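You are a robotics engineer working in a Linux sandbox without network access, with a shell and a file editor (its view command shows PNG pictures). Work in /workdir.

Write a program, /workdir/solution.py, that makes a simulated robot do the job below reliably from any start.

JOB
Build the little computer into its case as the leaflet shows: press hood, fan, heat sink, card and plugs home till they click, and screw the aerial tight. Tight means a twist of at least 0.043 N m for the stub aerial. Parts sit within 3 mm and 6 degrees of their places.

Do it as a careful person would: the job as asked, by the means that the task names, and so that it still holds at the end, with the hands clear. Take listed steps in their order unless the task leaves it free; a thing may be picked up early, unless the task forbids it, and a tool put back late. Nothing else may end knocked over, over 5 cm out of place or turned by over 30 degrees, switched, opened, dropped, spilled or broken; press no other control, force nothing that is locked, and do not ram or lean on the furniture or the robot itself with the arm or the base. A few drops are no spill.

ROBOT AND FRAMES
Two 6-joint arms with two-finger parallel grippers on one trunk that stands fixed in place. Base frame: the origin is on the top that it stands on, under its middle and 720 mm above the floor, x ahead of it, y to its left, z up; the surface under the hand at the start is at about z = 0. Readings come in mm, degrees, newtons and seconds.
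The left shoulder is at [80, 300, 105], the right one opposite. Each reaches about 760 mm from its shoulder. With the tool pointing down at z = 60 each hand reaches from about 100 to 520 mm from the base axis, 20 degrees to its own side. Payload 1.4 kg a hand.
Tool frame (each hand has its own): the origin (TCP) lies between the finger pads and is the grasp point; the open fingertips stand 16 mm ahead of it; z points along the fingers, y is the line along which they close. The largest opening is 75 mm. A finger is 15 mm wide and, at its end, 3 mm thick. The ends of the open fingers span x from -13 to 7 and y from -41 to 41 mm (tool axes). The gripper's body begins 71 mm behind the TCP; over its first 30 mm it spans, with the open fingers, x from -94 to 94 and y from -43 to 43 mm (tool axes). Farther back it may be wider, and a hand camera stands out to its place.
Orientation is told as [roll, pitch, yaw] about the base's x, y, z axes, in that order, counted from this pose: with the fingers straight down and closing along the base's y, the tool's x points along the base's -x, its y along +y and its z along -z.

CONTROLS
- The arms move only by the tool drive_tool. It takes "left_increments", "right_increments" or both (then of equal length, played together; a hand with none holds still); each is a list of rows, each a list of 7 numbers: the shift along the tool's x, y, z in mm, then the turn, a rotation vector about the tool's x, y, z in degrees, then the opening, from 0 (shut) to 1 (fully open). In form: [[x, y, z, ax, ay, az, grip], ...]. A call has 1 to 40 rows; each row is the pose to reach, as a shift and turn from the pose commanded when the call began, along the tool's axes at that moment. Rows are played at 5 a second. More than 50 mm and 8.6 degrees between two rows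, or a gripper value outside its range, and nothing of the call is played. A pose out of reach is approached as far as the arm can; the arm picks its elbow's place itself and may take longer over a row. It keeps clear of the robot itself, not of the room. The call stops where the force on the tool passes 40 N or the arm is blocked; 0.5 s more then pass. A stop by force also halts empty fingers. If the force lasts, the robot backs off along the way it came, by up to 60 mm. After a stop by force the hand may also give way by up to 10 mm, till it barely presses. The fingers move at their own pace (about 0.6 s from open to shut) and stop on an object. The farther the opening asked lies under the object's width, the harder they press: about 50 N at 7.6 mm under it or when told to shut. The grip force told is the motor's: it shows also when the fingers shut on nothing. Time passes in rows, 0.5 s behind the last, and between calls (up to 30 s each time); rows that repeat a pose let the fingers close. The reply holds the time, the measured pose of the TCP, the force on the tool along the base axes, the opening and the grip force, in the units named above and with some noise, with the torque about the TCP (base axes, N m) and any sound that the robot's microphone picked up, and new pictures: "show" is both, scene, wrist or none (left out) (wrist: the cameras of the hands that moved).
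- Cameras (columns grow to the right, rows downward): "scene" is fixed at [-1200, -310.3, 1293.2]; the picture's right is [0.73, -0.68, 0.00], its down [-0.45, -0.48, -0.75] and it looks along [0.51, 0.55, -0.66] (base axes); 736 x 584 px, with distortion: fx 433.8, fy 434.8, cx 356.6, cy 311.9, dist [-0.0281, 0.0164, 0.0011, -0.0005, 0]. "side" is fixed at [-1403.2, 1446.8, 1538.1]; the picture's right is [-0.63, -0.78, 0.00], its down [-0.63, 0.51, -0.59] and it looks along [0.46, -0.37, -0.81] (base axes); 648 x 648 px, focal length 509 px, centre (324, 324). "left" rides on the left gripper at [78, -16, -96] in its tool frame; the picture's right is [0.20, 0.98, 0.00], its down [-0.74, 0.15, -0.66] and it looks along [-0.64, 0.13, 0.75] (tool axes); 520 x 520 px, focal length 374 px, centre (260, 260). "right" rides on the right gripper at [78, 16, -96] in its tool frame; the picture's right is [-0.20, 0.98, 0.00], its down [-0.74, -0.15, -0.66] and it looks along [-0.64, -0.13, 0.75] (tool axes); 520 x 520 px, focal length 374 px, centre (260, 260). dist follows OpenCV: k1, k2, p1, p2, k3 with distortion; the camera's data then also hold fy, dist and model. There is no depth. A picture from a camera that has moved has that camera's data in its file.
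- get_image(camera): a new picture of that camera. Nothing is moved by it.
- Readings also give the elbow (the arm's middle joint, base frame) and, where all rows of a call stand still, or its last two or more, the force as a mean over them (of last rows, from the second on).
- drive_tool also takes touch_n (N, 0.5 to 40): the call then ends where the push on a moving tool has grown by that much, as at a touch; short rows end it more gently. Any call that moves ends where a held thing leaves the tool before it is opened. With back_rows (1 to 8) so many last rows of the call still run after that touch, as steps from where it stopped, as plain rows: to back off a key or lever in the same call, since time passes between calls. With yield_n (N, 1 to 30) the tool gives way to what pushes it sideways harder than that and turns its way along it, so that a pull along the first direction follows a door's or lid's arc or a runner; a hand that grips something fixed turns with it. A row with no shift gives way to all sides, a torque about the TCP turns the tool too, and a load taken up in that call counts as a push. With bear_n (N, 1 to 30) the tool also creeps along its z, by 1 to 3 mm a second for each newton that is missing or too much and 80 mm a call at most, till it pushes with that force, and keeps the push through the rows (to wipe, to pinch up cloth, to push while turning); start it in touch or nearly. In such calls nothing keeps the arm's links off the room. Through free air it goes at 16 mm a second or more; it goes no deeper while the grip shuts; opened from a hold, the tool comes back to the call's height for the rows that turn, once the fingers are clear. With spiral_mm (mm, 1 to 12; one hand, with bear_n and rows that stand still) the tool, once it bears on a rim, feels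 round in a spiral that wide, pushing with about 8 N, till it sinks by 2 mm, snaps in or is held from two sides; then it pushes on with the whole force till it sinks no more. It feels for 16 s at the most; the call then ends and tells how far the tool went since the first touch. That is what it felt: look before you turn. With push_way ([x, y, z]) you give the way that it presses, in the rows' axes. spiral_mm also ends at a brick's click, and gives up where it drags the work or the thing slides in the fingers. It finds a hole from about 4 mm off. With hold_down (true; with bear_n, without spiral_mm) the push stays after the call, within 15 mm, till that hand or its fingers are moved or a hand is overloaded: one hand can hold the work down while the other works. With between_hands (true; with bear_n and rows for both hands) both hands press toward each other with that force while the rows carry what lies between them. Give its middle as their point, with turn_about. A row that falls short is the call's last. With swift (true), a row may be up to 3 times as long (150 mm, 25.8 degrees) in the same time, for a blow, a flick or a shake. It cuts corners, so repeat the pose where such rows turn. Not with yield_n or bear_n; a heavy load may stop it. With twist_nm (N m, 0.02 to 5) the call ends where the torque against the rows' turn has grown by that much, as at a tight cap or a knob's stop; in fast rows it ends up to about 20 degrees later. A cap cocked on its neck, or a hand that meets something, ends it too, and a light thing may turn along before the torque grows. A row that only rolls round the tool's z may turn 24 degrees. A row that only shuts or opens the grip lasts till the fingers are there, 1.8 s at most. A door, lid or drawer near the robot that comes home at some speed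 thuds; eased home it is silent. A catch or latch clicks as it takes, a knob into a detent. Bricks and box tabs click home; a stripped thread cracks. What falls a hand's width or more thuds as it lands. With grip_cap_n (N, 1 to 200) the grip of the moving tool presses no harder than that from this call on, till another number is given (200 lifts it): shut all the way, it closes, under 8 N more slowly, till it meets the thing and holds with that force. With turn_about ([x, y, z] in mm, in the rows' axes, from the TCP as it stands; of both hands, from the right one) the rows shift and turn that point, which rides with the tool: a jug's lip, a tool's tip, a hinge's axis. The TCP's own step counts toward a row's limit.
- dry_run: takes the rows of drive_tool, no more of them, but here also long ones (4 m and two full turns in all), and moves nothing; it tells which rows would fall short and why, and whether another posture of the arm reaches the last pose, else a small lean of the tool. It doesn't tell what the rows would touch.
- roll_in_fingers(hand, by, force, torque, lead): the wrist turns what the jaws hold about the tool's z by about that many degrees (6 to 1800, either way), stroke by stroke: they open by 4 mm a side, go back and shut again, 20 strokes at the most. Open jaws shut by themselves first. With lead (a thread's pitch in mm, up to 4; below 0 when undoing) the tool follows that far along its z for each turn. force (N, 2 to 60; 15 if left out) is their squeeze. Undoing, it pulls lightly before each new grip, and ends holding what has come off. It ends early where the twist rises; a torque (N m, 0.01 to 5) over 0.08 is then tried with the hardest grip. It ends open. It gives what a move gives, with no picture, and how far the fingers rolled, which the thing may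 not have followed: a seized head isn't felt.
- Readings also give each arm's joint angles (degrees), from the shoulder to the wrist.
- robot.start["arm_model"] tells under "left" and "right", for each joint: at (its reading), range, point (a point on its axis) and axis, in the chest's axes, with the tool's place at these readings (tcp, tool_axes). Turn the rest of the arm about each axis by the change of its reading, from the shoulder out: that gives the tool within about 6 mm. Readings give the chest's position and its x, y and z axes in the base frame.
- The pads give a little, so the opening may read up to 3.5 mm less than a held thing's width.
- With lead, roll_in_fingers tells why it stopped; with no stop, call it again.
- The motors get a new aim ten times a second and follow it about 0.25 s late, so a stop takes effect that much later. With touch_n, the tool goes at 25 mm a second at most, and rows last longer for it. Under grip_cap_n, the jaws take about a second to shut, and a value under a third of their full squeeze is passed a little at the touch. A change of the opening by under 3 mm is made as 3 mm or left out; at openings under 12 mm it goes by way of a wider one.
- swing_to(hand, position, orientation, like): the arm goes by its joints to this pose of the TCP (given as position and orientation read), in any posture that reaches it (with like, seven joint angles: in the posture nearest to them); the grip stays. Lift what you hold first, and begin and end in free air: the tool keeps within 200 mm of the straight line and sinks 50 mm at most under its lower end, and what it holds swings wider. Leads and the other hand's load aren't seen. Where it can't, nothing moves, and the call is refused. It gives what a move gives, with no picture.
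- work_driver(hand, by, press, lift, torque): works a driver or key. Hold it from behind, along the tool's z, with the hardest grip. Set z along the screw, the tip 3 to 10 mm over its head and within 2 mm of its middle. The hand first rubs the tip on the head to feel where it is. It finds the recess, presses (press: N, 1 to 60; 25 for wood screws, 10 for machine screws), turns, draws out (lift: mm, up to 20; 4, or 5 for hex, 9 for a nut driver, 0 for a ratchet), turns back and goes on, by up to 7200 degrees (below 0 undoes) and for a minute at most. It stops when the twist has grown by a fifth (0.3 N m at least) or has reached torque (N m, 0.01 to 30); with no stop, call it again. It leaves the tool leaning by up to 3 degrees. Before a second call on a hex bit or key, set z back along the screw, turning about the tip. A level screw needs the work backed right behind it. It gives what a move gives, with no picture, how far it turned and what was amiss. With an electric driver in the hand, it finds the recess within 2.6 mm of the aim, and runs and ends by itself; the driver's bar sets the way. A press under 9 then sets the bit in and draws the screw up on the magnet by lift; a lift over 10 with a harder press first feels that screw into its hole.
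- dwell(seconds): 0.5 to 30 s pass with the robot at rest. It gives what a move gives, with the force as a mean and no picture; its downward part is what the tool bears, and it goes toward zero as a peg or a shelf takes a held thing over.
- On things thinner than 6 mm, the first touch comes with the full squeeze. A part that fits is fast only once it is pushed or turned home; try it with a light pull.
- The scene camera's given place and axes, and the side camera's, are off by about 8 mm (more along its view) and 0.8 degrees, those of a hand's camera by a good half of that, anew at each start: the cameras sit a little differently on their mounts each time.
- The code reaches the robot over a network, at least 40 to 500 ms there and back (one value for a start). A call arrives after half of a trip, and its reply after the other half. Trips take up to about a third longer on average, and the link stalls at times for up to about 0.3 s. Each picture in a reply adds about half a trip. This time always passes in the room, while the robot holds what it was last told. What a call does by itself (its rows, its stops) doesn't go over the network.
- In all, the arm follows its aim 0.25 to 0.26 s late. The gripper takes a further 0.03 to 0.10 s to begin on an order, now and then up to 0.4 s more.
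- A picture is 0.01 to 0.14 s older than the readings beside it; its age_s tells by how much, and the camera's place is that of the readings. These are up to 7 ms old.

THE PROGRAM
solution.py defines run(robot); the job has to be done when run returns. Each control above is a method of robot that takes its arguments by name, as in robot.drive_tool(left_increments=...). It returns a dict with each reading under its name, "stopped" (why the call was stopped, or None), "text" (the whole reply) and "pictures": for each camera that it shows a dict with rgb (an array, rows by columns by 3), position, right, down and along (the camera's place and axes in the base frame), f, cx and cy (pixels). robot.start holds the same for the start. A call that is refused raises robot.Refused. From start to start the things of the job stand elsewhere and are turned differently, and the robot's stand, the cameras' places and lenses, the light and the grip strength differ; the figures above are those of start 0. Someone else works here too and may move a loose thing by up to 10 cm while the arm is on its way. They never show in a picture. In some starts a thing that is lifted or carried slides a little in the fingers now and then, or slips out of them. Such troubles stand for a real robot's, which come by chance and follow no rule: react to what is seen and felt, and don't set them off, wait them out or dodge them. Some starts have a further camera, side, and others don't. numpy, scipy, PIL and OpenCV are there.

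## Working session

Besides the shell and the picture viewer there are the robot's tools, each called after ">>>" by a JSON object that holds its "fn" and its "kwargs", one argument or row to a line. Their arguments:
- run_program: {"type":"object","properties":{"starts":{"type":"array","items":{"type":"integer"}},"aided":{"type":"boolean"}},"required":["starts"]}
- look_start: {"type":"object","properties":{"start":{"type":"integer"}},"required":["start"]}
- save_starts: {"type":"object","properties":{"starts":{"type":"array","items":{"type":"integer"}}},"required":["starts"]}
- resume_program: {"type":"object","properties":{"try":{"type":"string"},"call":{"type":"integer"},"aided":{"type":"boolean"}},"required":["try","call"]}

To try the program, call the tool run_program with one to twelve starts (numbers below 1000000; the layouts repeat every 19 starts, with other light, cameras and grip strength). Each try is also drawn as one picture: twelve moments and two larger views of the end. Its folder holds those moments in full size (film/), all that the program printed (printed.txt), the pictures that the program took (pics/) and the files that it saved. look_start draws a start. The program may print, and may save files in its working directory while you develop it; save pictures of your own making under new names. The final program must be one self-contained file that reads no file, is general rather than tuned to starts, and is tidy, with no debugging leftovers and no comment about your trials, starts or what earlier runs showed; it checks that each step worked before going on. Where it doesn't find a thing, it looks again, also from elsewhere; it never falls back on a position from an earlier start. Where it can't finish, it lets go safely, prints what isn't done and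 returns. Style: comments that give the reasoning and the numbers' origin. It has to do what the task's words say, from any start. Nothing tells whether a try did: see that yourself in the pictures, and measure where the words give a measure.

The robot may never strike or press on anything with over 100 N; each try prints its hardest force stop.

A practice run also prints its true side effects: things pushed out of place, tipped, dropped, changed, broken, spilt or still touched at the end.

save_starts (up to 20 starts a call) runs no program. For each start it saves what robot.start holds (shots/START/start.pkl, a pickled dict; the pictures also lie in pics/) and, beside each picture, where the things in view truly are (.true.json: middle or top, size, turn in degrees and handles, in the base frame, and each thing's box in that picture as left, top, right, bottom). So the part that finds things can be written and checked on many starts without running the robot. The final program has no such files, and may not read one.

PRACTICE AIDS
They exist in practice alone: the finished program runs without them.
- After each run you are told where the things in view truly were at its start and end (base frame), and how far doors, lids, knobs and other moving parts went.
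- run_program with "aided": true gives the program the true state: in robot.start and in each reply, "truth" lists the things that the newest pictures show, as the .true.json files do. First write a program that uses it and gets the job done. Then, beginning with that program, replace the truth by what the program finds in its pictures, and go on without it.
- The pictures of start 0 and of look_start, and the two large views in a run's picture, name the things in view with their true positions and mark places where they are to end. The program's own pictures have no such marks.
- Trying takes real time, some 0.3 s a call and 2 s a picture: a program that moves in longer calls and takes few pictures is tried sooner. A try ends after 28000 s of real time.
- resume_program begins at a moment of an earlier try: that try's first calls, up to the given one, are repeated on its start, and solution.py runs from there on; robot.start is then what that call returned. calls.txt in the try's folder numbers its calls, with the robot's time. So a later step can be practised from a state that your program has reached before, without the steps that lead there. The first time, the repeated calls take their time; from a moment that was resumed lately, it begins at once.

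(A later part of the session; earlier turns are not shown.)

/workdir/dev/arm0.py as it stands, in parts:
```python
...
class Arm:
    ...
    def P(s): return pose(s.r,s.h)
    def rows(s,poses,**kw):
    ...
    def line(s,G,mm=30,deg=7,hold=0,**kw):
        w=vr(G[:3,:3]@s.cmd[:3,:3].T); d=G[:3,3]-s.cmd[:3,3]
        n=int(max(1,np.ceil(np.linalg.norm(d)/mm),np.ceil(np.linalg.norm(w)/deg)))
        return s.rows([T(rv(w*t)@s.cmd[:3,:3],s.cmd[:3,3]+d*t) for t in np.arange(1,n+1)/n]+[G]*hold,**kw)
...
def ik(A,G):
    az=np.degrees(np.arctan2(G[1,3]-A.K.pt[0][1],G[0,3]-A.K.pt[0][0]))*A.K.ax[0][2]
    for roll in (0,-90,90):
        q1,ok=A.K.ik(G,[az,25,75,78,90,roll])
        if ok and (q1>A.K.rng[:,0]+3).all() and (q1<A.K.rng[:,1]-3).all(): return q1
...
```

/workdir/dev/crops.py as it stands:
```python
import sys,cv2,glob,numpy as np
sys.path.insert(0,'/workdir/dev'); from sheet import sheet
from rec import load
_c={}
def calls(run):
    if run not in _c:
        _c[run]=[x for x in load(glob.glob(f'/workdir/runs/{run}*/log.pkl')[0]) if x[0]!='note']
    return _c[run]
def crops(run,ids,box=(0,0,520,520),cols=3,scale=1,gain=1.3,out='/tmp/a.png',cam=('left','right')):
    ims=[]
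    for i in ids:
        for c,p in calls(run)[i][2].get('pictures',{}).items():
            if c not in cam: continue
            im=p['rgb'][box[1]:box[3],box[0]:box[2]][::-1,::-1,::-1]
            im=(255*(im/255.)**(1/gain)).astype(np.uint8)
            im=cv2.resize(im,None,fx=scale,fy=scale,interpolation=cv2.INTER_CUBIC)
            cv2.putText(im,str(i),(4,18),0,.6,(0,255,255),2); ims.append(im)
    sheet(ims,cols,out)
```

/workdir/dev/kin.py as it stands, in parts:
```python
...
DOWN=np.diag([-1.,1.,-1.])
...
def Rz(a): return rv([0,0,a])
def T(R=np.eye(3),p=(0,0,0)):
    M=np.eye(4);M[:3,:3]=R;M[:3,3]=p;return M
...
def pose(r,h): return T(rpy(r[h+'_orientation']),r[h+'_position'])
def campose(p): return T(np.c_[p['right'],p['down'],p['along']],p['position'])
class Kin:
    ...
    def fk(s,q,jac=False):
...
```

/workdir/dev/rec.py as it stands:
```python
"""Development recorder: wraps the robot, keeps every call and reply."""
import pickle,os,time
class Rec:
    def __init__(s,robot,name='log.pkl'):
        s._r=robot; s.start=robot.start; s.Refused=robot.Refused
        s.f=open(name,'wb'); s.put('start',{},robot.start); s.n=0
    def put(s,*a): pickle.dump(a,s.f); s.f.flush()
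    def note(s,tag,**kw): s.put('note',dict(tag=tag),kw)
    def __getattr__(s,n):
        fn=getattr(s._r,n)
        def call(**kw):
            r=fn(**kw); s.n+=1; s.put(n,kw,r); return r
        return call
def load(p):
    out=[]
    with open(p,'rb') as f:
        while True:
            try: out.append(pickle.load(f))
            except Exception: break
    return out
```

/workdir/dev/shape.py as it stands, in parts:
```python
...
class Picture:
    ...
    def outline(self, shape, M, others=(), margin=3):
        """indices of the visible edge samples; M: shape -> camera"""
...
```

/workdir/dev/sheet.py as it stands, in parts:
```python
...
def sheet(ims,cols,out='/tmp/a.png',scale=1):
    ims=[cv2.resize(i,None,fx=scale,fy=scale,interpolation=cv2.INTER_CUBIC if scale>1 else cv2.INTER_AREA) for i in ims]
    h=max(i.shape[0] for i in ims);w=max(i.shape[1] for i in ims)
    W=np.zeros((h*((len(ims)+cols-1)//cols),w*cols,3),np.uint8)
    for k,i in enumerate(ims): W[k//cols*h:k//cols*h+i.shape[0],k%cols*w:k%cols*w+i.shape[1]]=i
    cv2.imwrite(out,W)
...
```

```bash
cd /workdir; cat > solution.py <<'E'
import sys,os,time; sys.path.insert(0,'/workdir/dev')
from arm0 import *
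from rec import Rec
np.set_printoptions(precision=2,suppress=True,linewidth=170)
def run(robot):
    robot=Rec(robot); rng=np.random.default_rng(1)
    A=Arm(robot,'left')
    r=robot.swing_to(hand='left',position=[330,230,140],orientation=[0,0,-30]); A.r=r; A.cmd=T(Rz(-30)@DOWN,[330,230,140])
    G=T(Rz(-30)@DOWN,[330,200,100]); A.line(G)
    q0,_=A.K.ik(G,A.q)
    dk=np.array([.38,1.0,.8,.6,.58,.5])
    def play(qs):
        t=time.time(); r=A.rows([A.K.fk(q) for q in qs]); q,_=A.K.ik(A.P,A.q); return q
    qd,_=A.K.ik(T(p=[0,0,-5])@G,q0); print('descent',qd-q0)
    s=np.where(qd-q0>0,1,-1.); s[[0,4,5]]=1
    for name in ('step','ramp','slow','dither','dither2'):
        E=[];X=[]
        for i in range(10):
            qt=q0+rng.normal(size=6)*.3
            if name=='step': w=[-1]*3+[1]*2; qs=[qt+s*(dk+(.8 if a<0 else 0))*a for a in w]
            if name=='ramp': qs=[qt-s*(dk+1.2)]*3+[qt+s*(dk-b) for b in (1,.5,0,0)]
            if name=='slow': qs=[qt-s*(dk+1.2)]*3+[qt+s*(dk-b) for b in (1,.7,.5,.3,.2,.1,0,0)]
            if name=='dither': qs=[qt+s*dk*a*(-1)**k for k,a in enumerate(np.linspace(2.2,.9,8)) for _ in range(2)]+[qt]
            if name=='dither2': qs=[qt+s*dk*a*(-1)**k for k,a in enumerate(np.linspace(3.5,1,20))]+[qt]
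            q=play(qs); E.append(q-qt); X.append(A.P[:3,3]-A.K.fk(qt)[:3,3])
        print(name,'mean',np.mean(E,0),'sd',np.std(E,0),'xyz mean',np.mean(X,0),'sd',np.std(X,0),flush=True)
    # pulses from the centre
    for amp in (1.2,1.5,1.8,2.1,2.5,3):
        q=play([q0]); D=[]
        for sg in (1,1,1,-1,-1,-1):
            q2=play([q+sg*s*dk*amp,q,q]); D.append((q2-q)*sg*s); q=q2
        print('pulse',amp,np.mean(D,0),np.std(D,0))
E
```

```text
(no output)
```

>>> {"fn": "run_program", "kwargs": {
  "starts": [7,8],
  "aided": true
}}

```text
start 7: the program crashed; ended at 105 s after 43 calls; force stops 0; side effects: none; picture: runs/007_start7/film.png
truly, at the start (base frame, mm): case base middle [276.0, 92.0, 12.0], turned -173.0 degrees; computer board middle [81.0, 111.0, 9.0], turned -52.0 degrees; heat sink middle [408.0, 99.0, 9.0], turned 108.0 degrees; servo card middle [169.0, -56.0, 13.0], turned -117.0 degrees; case hood middle [337.0, 233.0, 22.0], turned 11.0 degrees; cooling fan middle [403.0, -216.0, 8.0], turned -134.0 degrees; stub aerial middle [357.0, -109.0, 58.0], turned -109.0 degrees; trackball receiver middle [320.0, -94.0, 37.0], turned -109.0 degrees; memory stick middle [338.0, -41.0, 41.0], turned -109.0 degrees; trackball ball middle [245.0, -212.0, 25.0], turned 8.0 degrees; small dish middle [245.0, -212.0, 11.0], turned -94.0 degrees; small dish middle [232.0, 395.0, 11.0], turned -90.0 degrees; wrist rest middle [307.0, 480.0, 12.0], turned 0.0 degrees; plug holder middle [348.0, -74.0, 11.0], turned -109.0 degrees; key cap middle [347.0, 570.0, 8.0], turned -90.0 degrees; leaflet middle [578.0, 38.0, 118.0], turned -87.0 degrees
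truly, at the end (base frame, mm): case base middle [276.0, 92.0, 12.0], turned -173.0 degrees; computer board middle [81.0, 111.0, 9.0], turned -52.0 degrees; heat sink middle [408.0, 99.0, 9.0], turned 108.0 degrees; servo card middle [169.0, -56.0, 13.0], turned -117.0 degrees; case hood middle [337.0, 233.0, 22.0], turned 11.0 degrees; cooling fan middle [403.0, -216.0, 8.0], turned -134.0 degrees; stub aerial middle [357.0, -109.0, 58.0], turned -109.0 degrees; trackball receiver middle [320.0, -94.0, 37.0], turned -109.0 degrees; memory stick middle [338.0, -41.0, 41.0], turned -109.0 degrees; trackball ball middle [245.0, -212.0, 25.0], turned 8.0 degrees; small dish middle [245.0, -212.0, 11.0], turned -94.0 degrees; small dish middle [232.0, 395.0, 11.0], turned -90.0 degrees; plug holder middle [348.0, -74.0, 11.0], turned -109.0 degrees; wrist rest middle [307.0, 480.0, 12.0], turned 0.0 degrees; leaflet middle [578.0, 38.0, 118.0], turned -87.0 degrees; key cap middle [347.0, 570.0, 8.0], turned -90.0 degrees
descent [ 0.    0.11  1.01 -1.12  0.    0.  ]
step mean [ 0.13 -0.01  0.44 -0.28 -0.18 -0.05] sd [0.13 0.19 0.11 0.14 0.09 0.19] xyz mean [-1.2  -0.73 -1.81] sd [0.61 0.75 0.9 ]
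ramp mean [ 0.05  0.12 -0.05  0.05 -0.23 -0.1 ] sd [0.11 0.14 0.2  0.16 0.09 0.12] xyz mean [-0.3  -0.78 -0.37] sd [0.44 0.48 0.45]
slow mean [ 0.07  0.    0.19 -0.17 -0.12  0.05] sd [0.06 0.21 0.21 0.17 0.09 0.16] xyz mean [-0.45 -0.65 -0.85] sd [0.49 0.3  0.66]
dither mean [ 0.08  0.1   0.19  0.02 -0.03  0.13] sd [0.12 0.21 0.19 0.15 0.06 0.12] xyz mean [-1.13 -0.22 -1.17] sd [0.93 0.46 1.1 ]
Traceback (most recent call last):
  File "solution.py", line 25, in run
    q=play(qs); E.append(q-qt); X.append(A.P[:3,3]-A.K.fk(qt)[:3,3])
  File "solution.py", line 13, in play
    t=time.time(); r=A.rows([A.K.fk(q) for q in qs]); q,_=A.K.ik(A.P,A.q); return q
                     ~~~~~~^^^^^^^^^^^^^^^^^^^^^^^^^
  File "/workdir/dev/arm0.py", line 18, in rows
    s.r=s.robot.drive_tool(**{s.h+'_increments':rows},**k)
        ~~~~~~~~~~~~~~~~~~^^^^^^^^^^^^^^^^^^^^^^^^^^^^^^^^
  File "/workdir/dev/rec.py", line 12, in call
    r=fn(**kw); s.n+=1; s.put(n,kw,r); return r
Refused: row 2 steps farther than a row can; nothing moved

start 8: the program crashed; ended at 112 s after 43 calls; force stops 0; side effects: none; picture: runs/007_start8/film.png
truly, at the start (base frame, mm): case base middle [187.0, 14.0, 12.0], turned 170.0 degrees; computer board middle [244.0, 172.0, 9.0], turned -34.0 degrees; heat sink middle [367.0, 91.0, 9.0], turned 94.0 degrees; case hood middle [299.0, 313.0, 22.0], turned 98.0 degrees; cooling fan middle [109.0, -188.0, 8.0], turned 17.0 degrees; stub aerial middle [243.0, -160.0, 58.0], turned -62.0 degrees; trackball receiver middle [207.0, -177.0, 37.0], turned -62.0 degrees; memory stick middle [181.0, -127.0, 41.0], turned -62.0 degrees; leaflet middle [523.0, 136.0, 118.0], turned -92.0 degrees; trackball ball middle [178.0, -291.0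, 25.0], turned -11.0 degrees; small dish middle [178.0, -291.0, 11.0], turned -113.0 degrees; wrist rest middle [257.0, 480.0, 12.0], turned 0.0 degrees; small dish middle [182.0, 395.0, 11.0], turned -90.0 degrees; plug holder middle [212.0, -143.0, 11.0], turned -62.0 degrees; key cap middle [297.0, 570.0, 8.0], turned -90.0 degrees; key switch middle [237.0, 585.0, 11.0], turned -90.0 degrees
truly, at the end (base frame, mm): case base middle [187.0, 14.0, 12.0], turned 170.0 degrees; computer board middle [244.0, 172.0, 9.0], turned -34.0 degrees; heat sink middle [367.0, 91.0, 9.0], turned 94.0 degrees; case hood middle [299.0, 313.0, 22.0], turned 98.0 degrees; cooling fan middle [109.0, -188.0, 8.0], turned 17.0 degrees; stub aerial middle [243.0, -160.0, 58.0], turned -62.0 degrees; trackball receiver middle [207.0, -177.0, 37.0], turned -62.0 degrees; memory stick middle [181.0, -127.0, 41.0], turned -62.0 degrees; leaflet middle [523.0, 136.0, 118.0], turned -92.0 degrees; trackball ball middle [178.0, -291.0, 25.0], turned -11.0 degrees; small dish middle [178.0, -291.0, 11.0], turned -113.0 degrees; small dish middle [182.0, 395.0, 11.0], turned -90.0 degrees; plug holder middle [212.0, -143.0, 11.0], turned -62.0 degrees; wrist rest middle [257.0, 480.0, 12.0], turned 0.0 degrees; key cap middle [297.0, 570.0, 8.0], turned -90.0 degrees; key switch middle [237.0, 585.0, 11.0], turned -90.0 degrees
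descent [ 0.    0.11  1.01 -1.12  0.    0.  ]
step mean [ 0.15  0.16  0.13 -0.02 -0.1  -0.03] sd [0.2  0.32 0.55 0.24 0.08 0.18] xyz mean [-0.84 -0.79 -1.26] sd [1.34 1.55 1.06]
ramp mean [-0.04  0.08  0.18 -0.03 -0.16 -0.13] sd [0.13 0.2  0.18 0.13 0.08 0.19] xyz mean [-0.69  0.08 -1.07] sd [0.49 0.66 0.67]
slow mean [-0.03  0.1   0.13  0.03 -0.3  -0.14] sd [0.12 0.17 0.18 0.18 0.1  0.1 ] xyz mean [-0.89 -0.29 -0.99] sd [0.42 0.66 0.51]
dither mean [ 0.01  0.07  0.19  0.05 -0.02  0.08] sd [0.1  0.25 0.34 0.21 0.04 0.19] xyz mean [-1.1   0.26 -0.97] sd [1.07 0.83 1.12]
Traceback (most recent call last):
  File "solution.py", line 25, in run
    q=play(qs); E.append(q-qt); X.append(A.P[:3,3]-A.K.fk(qt)[:3,3])
  File "solution.py", line 13, in play
    t=time.time(); r=A.rows([A.K.fk(q) for q in qs]); q,_=A.K.ik(A.P,A.q); return q
                     ~~~~~~^^^^^^^^^^^^^^^^^^^^^^^^^
  File "/workdir/dev/arm0.py", line 18, in rows
    s.r=s.robot.drive_tool(**{s.h+'_increments':rows},**k)
        ~~~~~~~~~~~~~~~~~~^^^^^^^^^^^^^^^^^^^^^^^^^^^^^^^^
  File "/workdir/dev/rec.py", line 12, in call
    r=fn(**kw); s.n+=1; s.put(n,kw,r); return r
Refused: row 2 steps farther than a row can; nothing moved
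```

```bash
cd /workdir/runs; ls -l --time-style=full-iso 007_start7 007_start8 007_start7/film | cut -c30-; tail -5 007_start7/calls.txt | cut -c1-200; nproc; ps aux | head -20
```

```text
866 1970-01-01 00:00:00.000000000 +0000 calls.txt
096 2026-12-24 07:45:43.558202793 +0000 film
097 1970-01-01 00:00:00.000000000 +0000 film.png
140 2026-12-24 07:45:28.530903583 +0000 log.pkl
096 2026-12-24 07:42:40.365364512 +0000 pics
624 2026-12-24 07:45:29.520136221 +0000 printed.txt
770 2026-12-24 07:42:39.952392617 +0000 solution.py



68 1970-01-01 00:00:00.000000000 +0000 00_0s.png
70 1970-01-01 00:00:00.000000000 +0000 01_11s.png
49 1970-01-01 00:00:00.000000000 +0000 02_18s.png
33 1970-01-01 00:00:00.000000000 +0000 03_30s.png
96 1970-01-01 00:00:00.000000000 +0000 04_36s.png
44 1970-01-01 00:00:00.000000000 +0000 05_49s.png
52 1970-01-01 00:00:00.000000000 +0000 06_54s.png
34 1970-01-01 00:00:00.000000000 +0000 07_65s.png
58 1970-01-01 00:00:00.000000000 +0000 08_73s.png
25 1970-01-01 00:00:00.000000000 +0000 09_89s.png
02 1970-01-01 00:00:00.000000000 +0000 10_97s.png
27 1970-01-01 00:00:00.000000000 +0000 11_105s.png



868 1970-01-01 00:00:00.000000000 +0000 calls.txt
096 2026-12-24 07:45:48.606203006 +0000 film
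547 1970-01-01 00:00:00.000000000 +0000 film.png
267 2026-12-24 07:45:33.847176606 +0000 log.pkl
096 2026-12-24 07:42:34.699615530 +0000 pics
624 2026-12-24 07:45:35.140804871 +0000 printed.txt
770 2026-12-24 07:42:34.224808060 +0000 solution.py
38 89.3 s drive_tool
39 93.3 s drive_tool
40 97.2 s drive_tool
41 101.2 s drive_tool
42 105.2 s drive_tool
2
USER       PID %CPU %MEM    VSZ   RSS TTY      STAT START   TIME COMMAND
root         1  0.4  0.3  65980 13588 ?        S<Ll 07:16   0:07 /process_api --firecracker-init --addr 0.0.0.0:2024 --max-ws-buffer-size 32768 --block-local-connections --log-vsock-port 5002 --control-vsock-port 5001 --listen-vsock-port 2024 --tcp-readiness-only --auth-required
root         2  0.0  0.0      0     0 ?        S    07:16   0:00 [kthreadd]
root         3  0.0  0.0      0     0 ?        S    07:16   0:00 [pool_workqueue_release]
root         4  0.0  0.0      0     0 ?        I<   07:16   0:00 [kworker/R-rcu_gp]
root         5  0.0  0.0      0     0 ?        I<   07:16   0:00 [kworker/R-sync_wq]
root         6  0.0  0.0      0     0 ?        I<   07:16   0:00 [kworker/R-kvfree_rcu_reclaim]
root         7  0.0  0.0      0     0 ?        I<   07:16   0:00 [kworker/R-slub_flushwq]
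root         8  0.0  0.0      0     0 ?        I<   07:16   0:00 [kworker/R-netns]
root        10  0.0  0.0      0     0 ?        I<   07:16   0:00 [kworker/0:0H-kblockd]
root        11  0.0  0.0      0     0 ?        I    07:16   0:00 [kworker/0:1-virtio_vsock]
root        12  0.0  0.0      0     0 ?        I    07:16   0:00 [kworker/u8:0-flush-254:0]
root        13  0.0  0.0      0     0 ?        I<   07:16   0:00 [kworker/R-mm_percpu_wq]
root        14  0.0  0.0      0     0 ?        S    07:16   0:00 [ksoftirqd/0]
root        15  0.0  0.0      0     0 ?        I    07:16   0:00 [rcu_preempt]
root        16  0.0  0.0      0     0 ?        S    07:16   0:00 [rcu_exp_par_gp_kthread_worker/0]
root        17  0.0  0.0      0     0 ?        S    07:16   0:00 [rcu_exp_gp_kthread_worker]
root        18  0.0  0.0      0     0 ?        S    07:16   0:00 [migration/0]
root        19  0.0  0.0      0     0 ?        I<   07:16   0:00 [kworker/R-vmap_drain]
root        20  0.0  0.0      0     0 ?        I<   07:16   0:00 [kworker/R-vmap_drain_helpers]
```

```bash
cd /workdir/dev; python -c "
from crops import *
import pickle
ims=[]
for i in (1,3,5,7,9):
    ims.append(calls('006')[i][2]['pictures']['left']['rgb'][...,::-1])
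ims.append(calls('006')[10][2]['pictures']['right']['rgb'][...,::-1])
ims=[cv2.resize((255*(im/255.)**.6).astype(np.uint8),None,fx=.7,fy=.7,interpolation=cv2.INTER_AREA) for im in ims]
sheet(ims,3,'/tmp/a.png')
ims=[]
for s in range(20):
    d=pickle.load(open(f'../shots/{s}/start.pkl','rb'))
    ims.append(cv2.resize(d['pictures']['left']['rgb'][...,::-1],None,fx=.45,fy=.45,interpolation=cv2.INTER_AREA))
sheet(ims,5,'/tmp/b.png')
"
```

```text
(no output)
```

View /tmp/a.png

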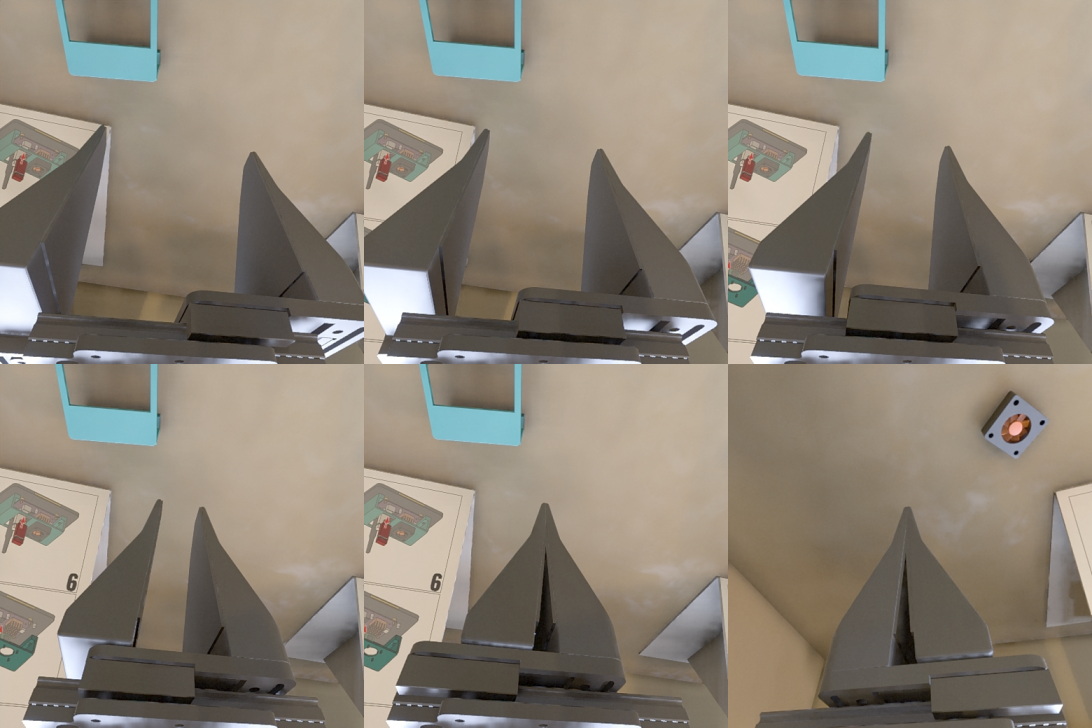

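View /tmp/b.png

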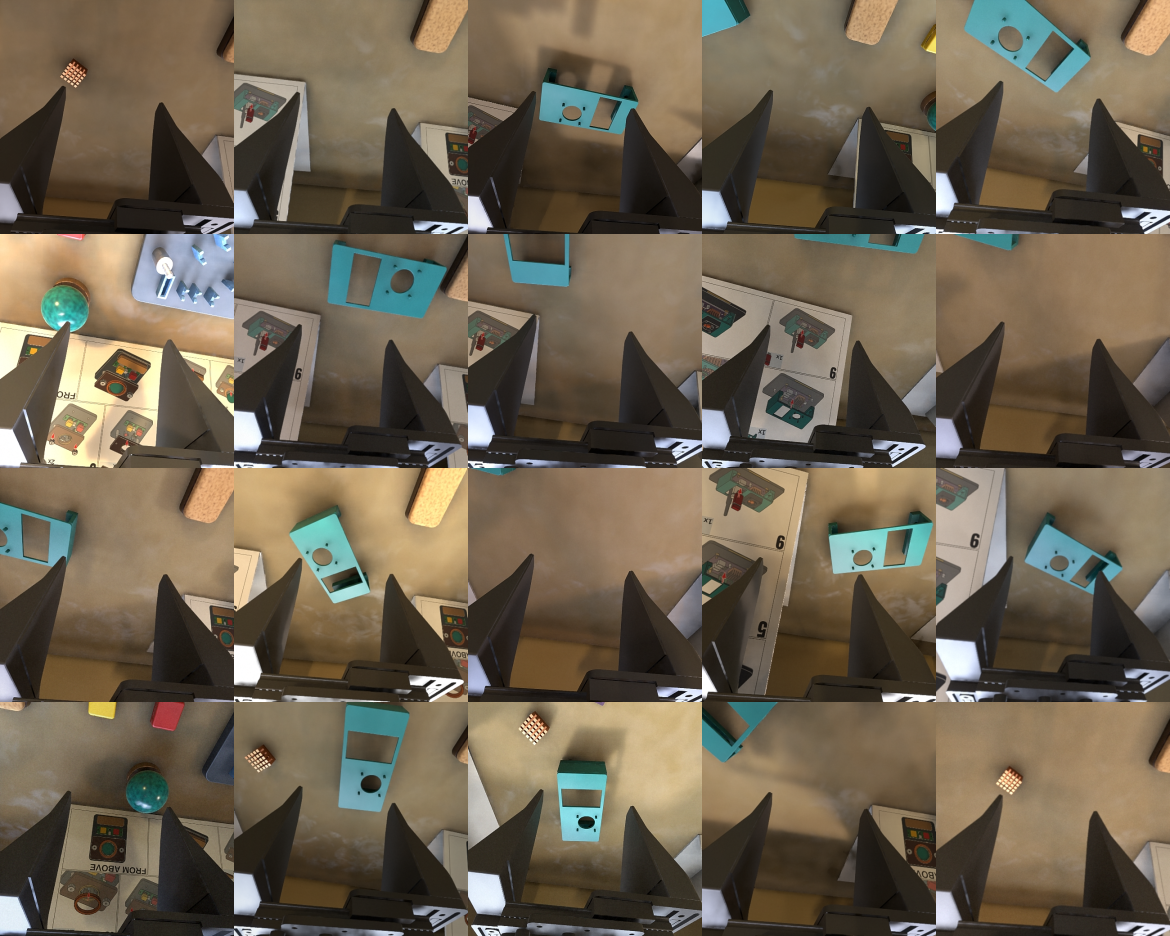

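```bash
cd /workdir/dev; cat > /tmp/t2.py <<'E'
import sys; sys.path.insert(0,'/workdir/dev')
from m1 import *
import pickle
d=pickle.load(open('/workdir/shots/7/start.pkl','rb'))
for h in('left','right'):
    K=Kin(d,h); cam=inv(pose(d,h))@campose(d['pictures'][h])
    print(h)
    for q in ([0,-20,115,83,90,0],[0,-20,105,83,90,0],[0,0,90,83,90,0],[0,-20,95,83,90,0],[0,-20,105,75,55,90],[0,-20,105,75,125,90],[0,-20,105,75,55,-90],[0,-20,105,75,125,-90],[0,-20,95,83,125,90],[0,-20,95,83,125,110],[0,-20,85,83,125,110],[0,-20,95,83,55,-110],[0,-20,85,83,55,-110],[0,-20,85,83,55,110],[0,-20,85,83,125,-110],[0,0,70,83,125,-110],[0,0,70,83,55,110],[0,0,70,83,125,110]):
        M=K.fk(q); C=M@cam; a=C[:3,2]; hit=C[:3,3]-a*C[2,3]/a[2]
        print(q,'tcp',M[:3,3].round(),'cam',C[:3,3].round(),'el',np.degrees(np.arcsin(-a[2])).round(),'hit',hit.round()[:2],'down',C[:3,1].round(2))
E
python /tmp/t2.py
```

```text
left
[0, -20, 115, 83, 90, 0] tcp [203. 300. 150.] cam [122. 283. 244.] el 47.0 hit [345. 327.] down [0.72 0.15 0.68]
[0, -20, 105, 83, 90, 0] tcp [235. 300. 190.] cam [139. 283. 268.] el 37.0 hit [488. 342.] down [0.59 0.15 0.8 ]
[0, 0, 90, 83, 90, 0] tcp [311. 300. 185.] cam [222. 283. 271.] el 42.0 hit [517. 336.] down [0.65 0.15 0.74]
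[0, -20, 95, 83, 90, 0] tcp [260. 300. 235.] cam [152. 283. 296.] el 27.0 hit [718. 368.] down [0.44 0.15 0.89]
[0, -20, 105, 75, 55, 90] tcp [292. 169. 260.] cam [265. 160. 382.] el 76.0 hit [349. 197.] down [-0.18  0.98  0.05]
[0, -20, 105, 75, 125, 90] tcp [309. 359. 213.] cam [313. 240. 251.] el 16.0 hit [ 279. 1103.] down [-0.47  0.23  0.85]
[0, -20, 105, 75, 55, -90] tcp [309. 241. 213.] cam [282. 360. 240.] el 11.0 hit [ 545. -855.] down [-0.19 -0.23  0.96]
[0, -20, 105, 75, 125, -90] tcp [292. 431. 260.] cam [234. 440. 371.] el 62.0 hit [428. 400.] down [ 0.1  -0.98  0.16]
[0, -20, 95, 83, 125, 90] tcp [299. 359. 256.] cam [301. 240. 294.] el 16.0 hit [ 272. 1248.] down [-0.5   0.23  0.83]
[0, -20, 95, 83, 125, 110] tcp [312. 362. 263.] cam [336. 251. 316.] el 24.0 hit [174. 948.] down [-0.71  0.15  0.69]
[0, -20, 85, 83, 125, 110] tcp [323. 362. 321.] cam [337. 251. 377.] el 26.0 hit [ 221. 1025.] down [-0.82  0.15  0.56]
[0, -20, 95, 83, 55, -110] tcp [312. 238. 263.] cam [310. 358. 299.] el 15.0 hit [ 312. -733.] down [-0.46 -0.24  0.85]
[0, -20, 85, 83, 55, -110] tcp [323. 238. 321.] cam [314. 358. 355.] el 15.0 hit [ 380. -961.] down [-0.6  -0.24  0.76]
[0, -20, 85, 83, 55, 110] tcp [298. 171. 361.] cam [271. 171. 483.] el 78.0 hit [373. 183.] down [-0.43  0.9  -0.07]
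[0, -20, 85, 83, 125, -110] tcp [298. 429. 361.] cam [242. 438. 472.] el 63.0 hit [476. 386.] down [-0.15 -0.99  0.03]
[0, 0, 70, 83, 125, -110] tcp [388. 429. 350.] cam [341. 438. 465.] el 68.0 hit [524. 389.] down [-0.15 -0.99  0.05]
[0, 0, 70, 83, 55, 110] tcp [388. 171. 350.] cam [372. 171. 474.] el 83.0 hit [429. 183.] down [-0.43  0.9  -0.03]
[0, 0, 70, 83, 125, 110] tcp [409. 362. 308.] cam [428. 251. 363.] el 25.0 hit [ 281. 1019.] down [-0.76  0.15  0.63]
right
[0, -20, 115, 83, 90, 0] tcp [ 203. -300.  150.] cam [ 121. -283.  244.] el 47.0 hit [ 345. -328.] down [ 0.71 -0.15  0.68]
[0, -20, 105, 83, 90, 0] tcp [ 235. -300.  190.] cam [ 138. -283.  268.] el 37.0 hit [ 488. -343.] down [ 0.59 -0.15  0.8 ]
[0, 0, 90, 83, 90, 0] tcp [ 311. -300.  185.] cam [ 221. -283.  272.] el 42.0 hit [ 517. -337.] down [ 0.65 -0.15  0.74]
[0, -20, 95, 83, 90, 0] tcp [ 260. -300.  235.] cam [ 151. -283.  296.] el 27.0 hit [ 718. -370.] down [ 0.44 -0.15  0.89]
[0, -20, 105, 75, 55, 90] tcp [ 292. -169.  260.] cam [ 265. -160.  383.] el 77.0 hit [ 349. -197.] down [-0.18 -0.98  0.06]
[0, -20, 105, 75, 125, 90] tcp [ 309. -359.  213.] cam [ 313. -239.  251.] el 16.0 hit [  277. -1101.] down [-0.47 -0.23  0.85]
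[0, -20, 105, 75, 55, -90] tcp [ 309. -241.  213.] cam [ 281. -361.  239.] el 11.0 hit [551. 863.] down [-0.19  0.23  0.96]
[0, -20, 105, 75, 125, -90] tcp [ 292. -431.  260.] cam [ 233. -440.  372.] el 62.0 hit [ 429. -400.] down [0.1  0.98 0.16]
[0, -20, 95, 83, 125, 90] tcp [ 299. -359.  256.] cam [ 302. -239.  294.] el 16.0 hit [  269. -1245.] down [-0.5  -0.23  0.83]
[0, -20, 95, 83, 125, 110] tcp [ 312. -362.  263.] cam [ 337. -250.  317.] el 24.0 hit [ 173. -946.] down [-0.71 -0.15  0.69]
[0, -20, 85, 83, 125, 110] tcp [ 323. -362.  321.] cam [ 338. -250.  377.] el 26.0 hit [  220. -1022.] down [-0.82 -0.15  0.56]
[0, -20, 95, 83, 55, -110] tcp [ 312. -238.  263.] cam [ 310. -360.  298.] el 15.0 hit [315. 741.] down [-0.46  0.23  0.85]
[0, -20, 85, 83, 55, -110] tcp [ 323. -238.  321.] cam [ 315. -360.  355.] el 15.0 hit [383. 973.] down [-0.6   0.23  0.76]
[0, -20, 85, 83, 55, 110] tcp [ 298. -171.  361.] cam [ 272. -170.  484.] el 78.0 hit [ 372. -183.] down [-0.43 -0.9  -0.07]
[0, -20, 85, 83, 125, -110] tcp [ 298. -429.  361.] cam [ 241. -439.  473.] el 63.0 hit [ 477. -386.] down [-0.15  0.99  0.04]
[0, 0, 70, 83, 125, -110] tcp [ 388. -429.  350.] cam [ 341. -439.  466.] el 68.0 hit [ 525. -388.] down [-0.15  0.99  0.05]
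[0, 0, 70, 83, 55, 110] tcp [ 388. -171.  350.] cam [ 372. -170.  475.] el 83.0 hit [ 429. -183.] down [-0.43 -0.9  -0.03]
[0, 0, 70, 83, 125, 110] tcp [ 409. -362.  308.] cam [ 429. -250.  363.] el 25.0 hit [  280. -1016.] down [-0.76 -0.15  0.63]
```

```bash
mkdir -p /workdir/src; cd /workdir/src; cat > p0_head.py <<'E'
"""Build the little computer into its case, in the leaflet's order.

The arms' readings are off by millimetres and degrees, far more than the parts' chamfers allow.
So everything is done by sight: edge models of the parts are fitted to the hand cameras' pictures,
and one Kalman filter turns these fits into the places of the parts and the errors of the arms.
A part is lined up over its place in one picture with that place, pressed home, and looked at again.
Lengths are in mm and angles in degrees throughout.
"""
import itertools
from dataclasses import dataclass

import cv2
import numpy as np

cv2.setNumThreads(1)


class Trouble(Exception):
    """A step that did not work; the message says what was seen or felt."""


# ---------------------------------------------------------------------------------------------
# Rigid motions, as 4 x 4 matrices. A small one is also a 6-vector: shift, then rotation vector.

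def pose(shift=(0, 0, 0), turn=(0, 0, 0)):
    m = np.eye(4)
    m[:3, :3] = cv2.Rodrigues(np.radians(np.array(turn, float)))[0]
    m[:3, 3] = shift
    return m


def flat(x=0.0, y=0.0, z=0.0, yaw=0.0):
    return pose((x, y, z), (0, 0, yaw))


def inv(m):
    out = np.eye(4)
    out[:3, :3] = m[:3, :3].T
    out[:3, 3] = -m[:3, :3].T @ m[:3, 3]
    return out


def step(d):
    return pose(d[:3], d[3:])


def diff(a, b):
    """The 6-vector d, in the axes of a, with a @ step(d) = b."""
    m = inv(a) @ b
    return np.concatenate([m[:3, 3], np.degrees(cv2.Rodrigues(m[:3, :3])[0].ravel())])


def adjoint(m):
    """Carries a small motion from the frame m into the frame that m is given in."""
    out = np.zeros((6, 6))
    out[:3, :3] = out[3:, 3:] = m[:3, :3]
    out[:3, 3:] = np.radians(np.cross(m[:3, 3], m[:3, :3].T).T)
    return out


def carry(m, points):
    return points @ m[:3, :3].T + m[:3, 3]


def norm(v):
    return np.linalg.norm(v, axis=-1)


def unit(v):
    return v / np.maximum(norm(v), 1e-12)[..., None]


def tilt_of(m):
    return np.degrees(np.arccos(np.clip(m[2, 2], -1, 1)))


DOWN = pose(turn=(0, 180, 0))  # the tool at roll, pitch and yaw 0
E
cat > p1_shapes.py <<'E'


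# ---------------------------------------------------------------------------------------------
# Shapes: edges to look for, and convex solids that hide edges and stand in the hand's way.

CORNERS = ((1, 1), (-1, 1), (-1, -1), (1, -1))


def oblong(width, depth, radius=0.0):
    """A rectangle's outline, anticlockwise, with rounded corners if there is a radius."""
    if not radius:
        return np.multiply(CORNERS, (width / 2, depth / 2))
    arcs = np.pi / 2 * (np.arange(4)[:, None] + np.linspace(0, 1, 4))
    centres = oblong(width - 2 * radius, depth - 2 * radius)[:, None]
    return (centres + radius * np.stack([np.cos(arcs), np.sin(arcs)], -1)).reshape(-1, 2)


def circle(diameter, sides=16, turn=0.0):
    angles = np.radians(turn + 360 * np.arange(sides) / sides)
    return diameter / 2 * np.c_[np.cos(angles), np.sin(angles)]


def level(outline, at, z):
    return np.c_[outline + at, np.full(len(outline), z)]


class Shape:
    def __init__(self):
        self.edges, self.solids = [], []

    def edge(self, start, end, face, other_face, weight=1.0):
        columns = np.broadcast_arrays(*map(np.atleast_2d, (start, end, face, other_face)))
        self.edges.append(np.c_[np.hstack(columns), np.full(len(columns[0]), weight)])

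    def hull(self, rings, foot=True, solid=True, edges=True, hollow=False, weight=1.0):
        """A convex body through a stack of rings, or with hollow a hole of that form."""
        after = [np.roll(ring, -1, 0) for ring in rings]
        sides = [unit(np.cross(after[i + 1] - rings[i], rings[i + 1] - after[i])) for i in range(len(rings) - 1)]
        bottom, top = (unit(np.cross(rings[i], after[i]).sum(0)) for i in (0, -1))
        faces = [-bottom] + [-side if hollow else side for side in sides] + [top]
        if edges:
            for i in range(0 if foot else 1, len(rings)):
                self.edge(rings[i], after[i], faces[i], faces[i + 1], weight)
        if edges and not hollow:
            for low, high, side in zip(rings, rings[1:], sides):
                self.edge(low, high, side, np.roll(side, 1, 0), weight)
        if solid and not hollow:
            points, normals = np.concatenate(rings), np.concatenate(sides + [[-bottom, top]])
            middle = (points.max(0) + points.min(0)) / 2
            self.solids.append((normals, (points @ normals.T).max(0), middle, norm(points - middle).max()))
        return self

    def loft(self, at, levels, **how):
        return self.hull([level(outline, at, z) for z, outline in levels], **how)

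    def prism(self, at, outline, low, high, **how):
        return self.loft(at, [(low, outline), (high, outline)], **how)

    def turned(self, at, profile, **how):
        return self.loft(at, [(z, circle(diameter)) for z, diameter in profile], **how)

    def mark(self, at, outline, z, weight=1.0):
        """An outline that shows on a level face: print, or the mouth of a hole."""
        ring = level(outline, at, z)
        self.edge(ring, np.roll(ring, -1, 0), (0, 0, 1), (0, 0, 0), weight)
        return self

    def done(self, spacing=1.0):
        """Cuts the edges into samples."""
        edges = np.concatenate(self.edges)
        lengths = norm(edges[:, 3:6] - edges[:, :3])
        counts = np.maximum(np.round(lengths / spacing), 1).astype(int)
        part = np.concatenate([(np.arange(n) + 0.5) / n for n in counts])
        start, end, self.face, self.other_face, weight = np.split(np.repeat(edges, counts, 0), [3, 6, 9, 12], 1)
        self.points, self.way = start + (end - start) * part[:, None], unit(end - start)
        self.length, self.weight = np.repeat(lengths / counts, counts), weight[:, 0]
        # A crease of 45 degrees or more shows by itself, a softer one only on the outline.
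        self.sharp = (self.face * self.other_face).sum(1) < 0.72
        self.low, self.high = self.points.min(0), self.points.max(0)
        self.middle, self.radius = (self.low + self.high) / 2, norm(self.high - self.low) / 2
        # One sample for each 4 mm cube is enough to tell how near two shapes come.
        self.sparse = self.points[np.unique(np.round(self.points / 4), axis=0, return_index=True)[1]]
        return self

    def hides(self, eye, points, grow=-0.08):
        """Which of the points lie behind or inside a solid, seen from the eye."""
        hidden = np.zeros(len(points), bool)
        rays = points - eye
        ranges = norm(rays)
        for normals, offsets, middle, radius in self.solids:
            along = rays @ (middle - eye) / ranges
            near = ((middle - eye) ** 2).sum() - along ** 2 < (radius + 1 + grow) ** 2
            k = np.flatnonzero(near & ~hidden & (along - radius < ranges))
            if len(k):
                rate = rays[k] @ normals.T + 1e-12
                cut = (offsets + grow - normals @ eye) / rate
                hidden[k] = np.where(rate < 0, cut, 0).max(1) < np.minimum(np.where(rate > 0, cut, 1).min(1), 1)
        return hidden

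    def distance(self, points, most):
        """How near the points come to a solid (never too much), counted up to most."""
        for normals, offsets, middle, radius in self.solids:
            near = points[norm(points - middle) < radius + most]
            if len(near):
                most = min(most, (near @ normals.T - offsets).max(1).min())
        return most


def gap(a, at_a, b, at_b, most):
    """The room between two placed shapes, counted up to most."""
    b_in_a = inv(at_a) @ at_b
    if norm(carry(b_in_a, b.middle) - a.middle) > a.radius + b.radius + most:
        return most
    return b.distance(carry(inv(b_in_a), a.sparse), a.distance(carry(b_in_a, b.sparse), most))


# The sizes below were measured in close pictures from several sides, to about 0.1 mm. Each part's
# origin is under its middle; put together, all have the base's axes, with its FRONT mark at -y.

def base_shape():
    s = Shape().prism((0, 0), oblong(149.1, 99.6, 7.4), 2.7, 10)
    s.prism((3.4, 0), oblong(57, 30), 10, 15.9, foot=False)
    for a, b in CORNERS:
        s.turned((39 * a, 23.5 * b), [(10, 7.8), (15.9, 7.8)])
        s.turned((39 * a, 23.5 * b), [(15.9, 3.9), (21.2, 3.9), (23, 1.7)], foot=False)
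    for a in (1, -1):
        s.turned((53 * a, 16 * a), [(10, 6), (15.6, 6), (19, 2.6)])
        s.mark((26.3 * a, 0), np.array([[0, -45.7], [4, -35], [-4, -35]]), 10, weight=2)
    return s.done()


def board_shape():
    s = Shape().prism((0, 0), oblong(88, 56, 2.1), 0, 1.9)
    for a, b in CORNERS:
        s.mark((39 * a, 23.5 * b), circle(5), 1.9)
    s.loft((-18, -8), [(1.9, oblong(13.8, 13.8)), (4.8, oblong(13.8, 13.8)), (6, oblong(12.2, 12.2))])
    s.loft((-14, 19), [(1.9, oblong(27.9, 3.3)), (7, oblong(27.9, 3.3)), (8, oblong(27, 1.6))])
    for y in (0, -17):
        s.prism((22.05, y), oblong(16, 8.7), 1.9, 15.3)
    s.prism((26, 18), circle(8.8, 6, 30), 1.9, 8.7)
    s.turned((26, 18), [(8.7, 5), (15.2, 5), (16.9, 3.1)], foot=False)
    s.turned((3.1, -20.9), [(1.9, 5.8), (9.6, 5.8)])
    s.prism((-39.9, 0), oblong(7.7, 9.8), 1.9, 5.4)
    s.prism((3.9, -2.1), oblong(8.2, 11.8), 1.9, 3.2, foot=False)
    return s.done()


def sink_shape():
    s = Shape().prism((0, 0), oblong(22, 22), 0, 6)
    for at in itertools.product(4.8 * np.arange(-2, 3), repeat=2):
        s.prism(at, oblong(3, 3), 6, 18, foot=False)
    return s.done()


def card_shape():
    s = Shape().prism((0, 0), oblong(33, 7.9), 0, 8).prism((0, 0), oblong(33, 2), 8, 24.8)
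    for x in (-8.1, 8.1):
        s.prism((x, 0), oblong(9.9, 4.7), 11.9, 20.8)
    return s.done(0.7)


def hood_shape():
    s = Shape().prism((0, 0), oblong(117.7, 58.7, 3), 35.2, 37.8, solid=False)
    s.prism((24, 0), oblong(28, 51), 35.2, 37.8, hollow=True)
    for at, size in (((-24, 0), (68, 58.7)), ((48, 0), (20, 58.7)), ((24, 27.4), (30, 3.8)), ((24, -27.4), (30, 3.8))):
        s.prism(at, oblong(*size), 35.2, 37.8, edges=False)  # the roof round the window
    s.mark((-18, -8), circle(25, 32), 37.8)
    for a, b in CORNERS:
        s.turned((-18 + 13 * a, -8 + 13 * b), [(37.8, 2.9), (43, 2.9), (43.8, 1.4)])
    for a in (1, -1):
        s.prism((57.2 * a, 0), oblong(3.6, 58.2), 9.5, 35.2, foot=False)
        s.prism((53.1 * a, 0), oblong(12, 58.5), 0, 9.5)
    return s.done()


def fan_shape():
    s = Shape().prism((0, 0), oblong(34, 34, 2), 0, 14.9, solid=False)
    s.prism((0, 0), oblong(34, 34, 2), 0, 13.4, edges=False)
    for a, b in CORNERS:
        s.mark((13 * a, 13 * b), circle(3.8), 14.9)
    return s.mark((0, 0), circle(21.5, 32), 14.9).mark((0, 0), circle(9.9, 24), 13.5).done()


def aerial_shape():
    s = Shape().turned((0, 0), [(0, 10.6), (8, 10.6)])
    for profile in ([(8, 10.8), (50.6, 10.8)], [(50.6, 10.8), (57, 7.8)], [(57, 7.8), (90, 6.3), (92, 4.4)]):
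        s.turned((0, 0), profile, foot=False)
    return s.done()


def plug_shape(height):
    s = Shape().prism((0, 0), oblong(12, 4.5), 0, 12.4, weight=0.5)
    rounded = [(height - 2 + 2 * np.sin(a), oblong(14 + 4 * np.cos(a), 4.5 + 4 * np.cos(a), 2 * np.cos(a) + 0.05))
               for a in np.radians([0, 30, 60, 90])]
    return s.loft((0, 0), [(12.4, oblong(18, 8.5, 2))] + rounded).done()


def holder_shape():
    s = Shape().prism((0, 0), oblong(110, 80), 0, 11.8)
    for x in (-28, 28):
        s.prism((x, -20), oblong(21.7, 14.3), 11.8, 22)
    return s.done()


def hand_shape(opening):
    """The fingers at this opening, with their carriages and the gripper's body behind them."""
    def section(z, side):
        back = (16 - z) / 72
        inner, outer = 3.6 * back - 0.35, np.interp(-z, [-16, 11, 56], [2.84, 7.3, 25.3])
        front, rear = 4.8 + 1.24 * back, -7.8 - 62.6 * back
        ring = np.array([[front, inner, z], [front, outer, z], [rear, inner + 2, z], [rear, inner, z]])
        ring[:, 1] = side * (ring[:, 1] + opening / 2)
        return ring[::side]

    s = Shape()
    for side in (1, -1):
        s.hull([section(-11, side), section(16, side)], foot=False)
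        s.hull([section(-56, side), section(-11, side)], edges=False)
        low, high = section(-50, side), section(-11, side)
        faces = unit(np.cross(np.roll(high, -1, 0) - low, high - np.roll(low, -1, 0)))
        s.edge(low, high, faces, np.roll(faces, 1, 0))
    # Weight 0: these only hide things and take up room. The body's size is the data sheet's.
    s.prism((-39, 0), oblong(110, opening + 76), -75, -54, weight=0)
    s.prism((-39, 0), oblong(110, 100), -190, -75, weight=0)
    s.prism((78, 0), oblong(40, 70), -125, -73, solid=False, weight=0)
    return s.done(1.5)
E
cat > p2_vision.py <<'E'


# ---------------------------------------------------------------------------------------------
# Pictures: fitting a shape's edges to those that a picture shows.

class Picture:
    FAINT = 0.06  # the contrast, as a part of the brightness for each pixel, of an edge that counts half

    def __init__(self, picture):
        self.rgb, self.focal = picture["rgb"], picture["f"]
        self.centre = np.array([picture["cx"], picture["cy"]]) - 0.5
        self.size = np.array(self.rgb.shape[1::-1])
        self.image = cv2.GaussianBlur(self.rgb.astype(np.float32) / 255, (0, 0), 0.6)
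        self.gx, self.gy = (cv2.Scharr(self.image, cv2.CV_32F, *way) / 32 for way in ((1, 0), (0, 1)))
        self.light = self.image.mean(2) + 0.08
        self.maps = None

    def project(self, points):
        return self.focal * points[..., :2] / points[..., 2:] + self.centre

    def inside(self, points, margin=3):
        pixels = self.project(points)
        return (points[..., 2] > 20) & ((pixels > margin) & (pixels < self.size - 1 - margin)).all(-1)

    @staticmethod
    def sample(image, pixels, how=cv2.INTER_LINEAR):
        pixels = pixels.astype(np.float32)
        return cv2.remap(image, pixels[..., 0], pixels[..., 1], how, borderMode=cv2.BORDER_REPLICATE)

    def visible(self, shape, at, others):
        """The edge samples in view, for a shape at this pose to the camera and the others round it."""
        eye = inv(at)[:3, 3]
        to_eye = unit(eye - shape.points)
        a, b = (to_eye * shape.face).sum(1), (to_eye * shape.other_face).sum(1)
        k = np.flatnonzero(np.where(shape.sharp, np.maximum(a, b) > 0.06, a * b < 0) & (shape.weight > 0))
        k = k[self.inside(carry(at, shape.points[k]))]
        k = k[~shape.hides(eye, shape.points[k])]
        for other, other_at, grow in others:
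            back = inv(other_at)
            k = k[~other.hides(back[:3, 3], carry(back @ at, shape.points[k]), grow)]
        return k

    def lines(self, shape, at, k):
        """For these samples: place to the camera, pixel, normal in the picture, and weight in pixels."""
        points = carry(at, shape.points[k])
        pixels = self.project(points)
        along = 10 * (self.project(points + 0.1 * shape.way[k] @ at[:3, :3].T) - pixels)
        return points, pixels, unit(along)[:, ::-1] * (-1, 1), norm(along) * shape.length[k] * shape.weight[k]

    def match(self, pixels, normals, spread):
        """How far along each normal the likeliest edge lies, and how sure it is (0 to 1)."""
        reach = np.ceil(2.2 * spread + 1)
        offsets = np.arange(-reach, reach + 0.01, 0.5)
        at = pixels[:, None] + offsets[:, None] * normals[:, None]
        gx, gy = (self.sample(g, at, cv2.INTER_CUBIC) for g in (self.gx, self.gy))
        nx, ny = normals.T[..., None, None]
        across, along = norm(gx * nx + gy * ny), norm(gy * nx - gx * ny)[:, 1:-1]
        a, b, c = across[:, :-2], across[:, 1:-1], across[:, 2:]
        peaks = offsets[1:-1] + 0.25 * np.clip((a - c) / np.minimum(a - 2 * b + c, -1e-9), -1, 1)
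        contrast = np.maximum(b - 1.2 * along, 0) / self.sample(self.light, at)[:, 1:-1]
        sure = ((b >= a) & (b > c)) * contrast ** 2 / (contrast ** 2 + self.FAINT ** 2)
        merit = sure * (1 + 1.5 * np.minimum(contrast, 0.5)) * np.exp(-0.5 * (peaks / spread) ** 2)
        best = np.arange(len(merit)), merit.argmax(1)
        return peaks[best], sure[best]

    def slopes(self, points, normals, at):
        """How each sample moves along its normal, in pixels, for a small motion of the shape."""
        g = np.c_[normals, -(normals * points[:, :2]).sum(1) / points[:, 2]] * (self.focal / points[:, 2:])
        return np.c_[g @ at[:3, :3], np.radians(np.cross(points - at[:3, 3], g) @ at[:3, :3])]

    def fit(self, shape, at, prior, cov, others, spreads=(3, 2, 1.4, 1, 1, 0.8)):
        """Pulls the shape onto the picture's edges, within ever narrower bands (pixels)."""
        stiffness = np.linalg.inv(cov)
        for i, spread in enumerate(spreads):
            if i % 3 == 0:
                k = self.visible(shape, at, others)
            if len(k) < 20:
                return Fit(at, 0.0, 0.0, np.zeros((6, 6)), np.zeros(6))
            points, pixels, normals, weight = self.lines(shape, at, k)
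            miss, sure = self.match(pixels, normals, spread)
            slopes, pull, d = self.slopes(points, normals, at), stiffness @ diff(at, prior), np.zeros(6)
            for _ in range(3):
                # Blur ties neighbouring pixels together: three of them count as one measurement.
                w = sure * weight / 3 / ((spread / 2) ** 2 + (miss - slopes @ d) ** 2)
                info = slopes.T @ (slopes * w[:, None])
                d = np.linalg.solve(info + stiffness, slopes.T @ (w * miss) + pull)
            at = at @ step(d)
        miss = miss - slopes @ d
        score = np.average(sure * np.exp(-0.5 * (miss / 0.7) ** 2), weights=weight)
        return Fit(at, float(score), float(weight.sum()), info, slopes.T @ (w * miss))

    def edge_maps(self):
        """For each of 12 directions, how much nearer an edge of it lies than is usual thereabouts."""
        if self.maps is None:
            xx, xy, yy = ((a * b).sum(2) for a, b in ((self.gx, self.gx), (self.gx, self.gy), (self.gy, self.gy)))
            power = np.hypot(xx - yy, 2 * xy)
            sure = power / (power + (1.3 * self.FAINT * self.light) ** 2)
            heading = np.arctan2(2 * xy, xx - yy)
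            self.maps = []
            for angle in np.arange(12) * np.pi / 6:
                m = sure * np.maximum(3 * np.cos(heading - np.float32(angle)) - 2, 0)
                m = cv2.GaussianBlur(cv2.dilate(m, np.ones((2, 2))), (0, 0), 1.0)
                self.maps.append((m - 0.7 * cv2.blur(m, (15, 15))).astype(np.float16))
        return self.maps

    def slide(self, shape, at, cov, others, reach, samples=150):
        """The best match within reach pixels, and the likeliest pose that gives it."""
        k = self.visible(shape, at, others)
        if len(k) < 20:
            return 0.0, at
        points, pixels, normals, weight = self.lines(shape, at, k)
        picks = np.searchsorted(np.cumsum(weight), (np.arange(samples) + 0.5) / samples * weight.sum())
        ways = np.round(np.arctan2(normals[picks, 1], normals[picks, 0]) * 12 / np.pi).astype(int) % 12
        maps, votes = self.edge_maps(), np.zeros((2 * reach + 1, 2 * reach + 1), np.float32)
        for (u, v), way in zip(np.round(pixels[picks] + 0.5).astype(int), ways):
            top, left = max(reach - v, 0), max(reach - u, 0)
            patch = maps[way][v - reach + top:v + reach + 1, u - reach + left:u + reach + 1]
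            votes[top:top + patch.shape[0], left:left + patch.shape[1]] += patch
        shift = np.array(np.unravel_index(votes.argmax(), votes.shape))[::-1] - reach
        middle = carry(inv(at), points[picks].mean(0))
        goal = self.project(carry(at, middle)) + shift
        for _ in range(3):
            point = carry(at, middle)
            slopes = self.slopes(np.array([point, point]), np.eye(2), at)
            at = at @ step(cov @ slopes.T @ np.linalg.solve(slopes @ cov @ slopes.T, goal - self.project(point)))
        return float(votes.max()) / samples, at

    def leeway(self, shape, at, cov):
        """By how many pixels the shape may be off (one standard deviation, the worst way)."""
        point = carry(at, shape.middle)
        slopes = self.slopes(np.array([point, point]), np.eye(2), at)
        return np.sqrt(np.linalg.eigvalsh(slopes @ cov @ slopes.T)[-1])


@dataclass
class Fit:
    at: np.ndarray    # the shape's pose to the camera
    score: float      # the part of its visible edges that the picture bears out
    pixels: float     # the length of these edges
    info: np.ndarray  # what the picture alone tells of the pose (inverse covariance) ...
    pull: np.ndarray  # ... and where it would move it (times info)
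E
```

```text
(no output)
```

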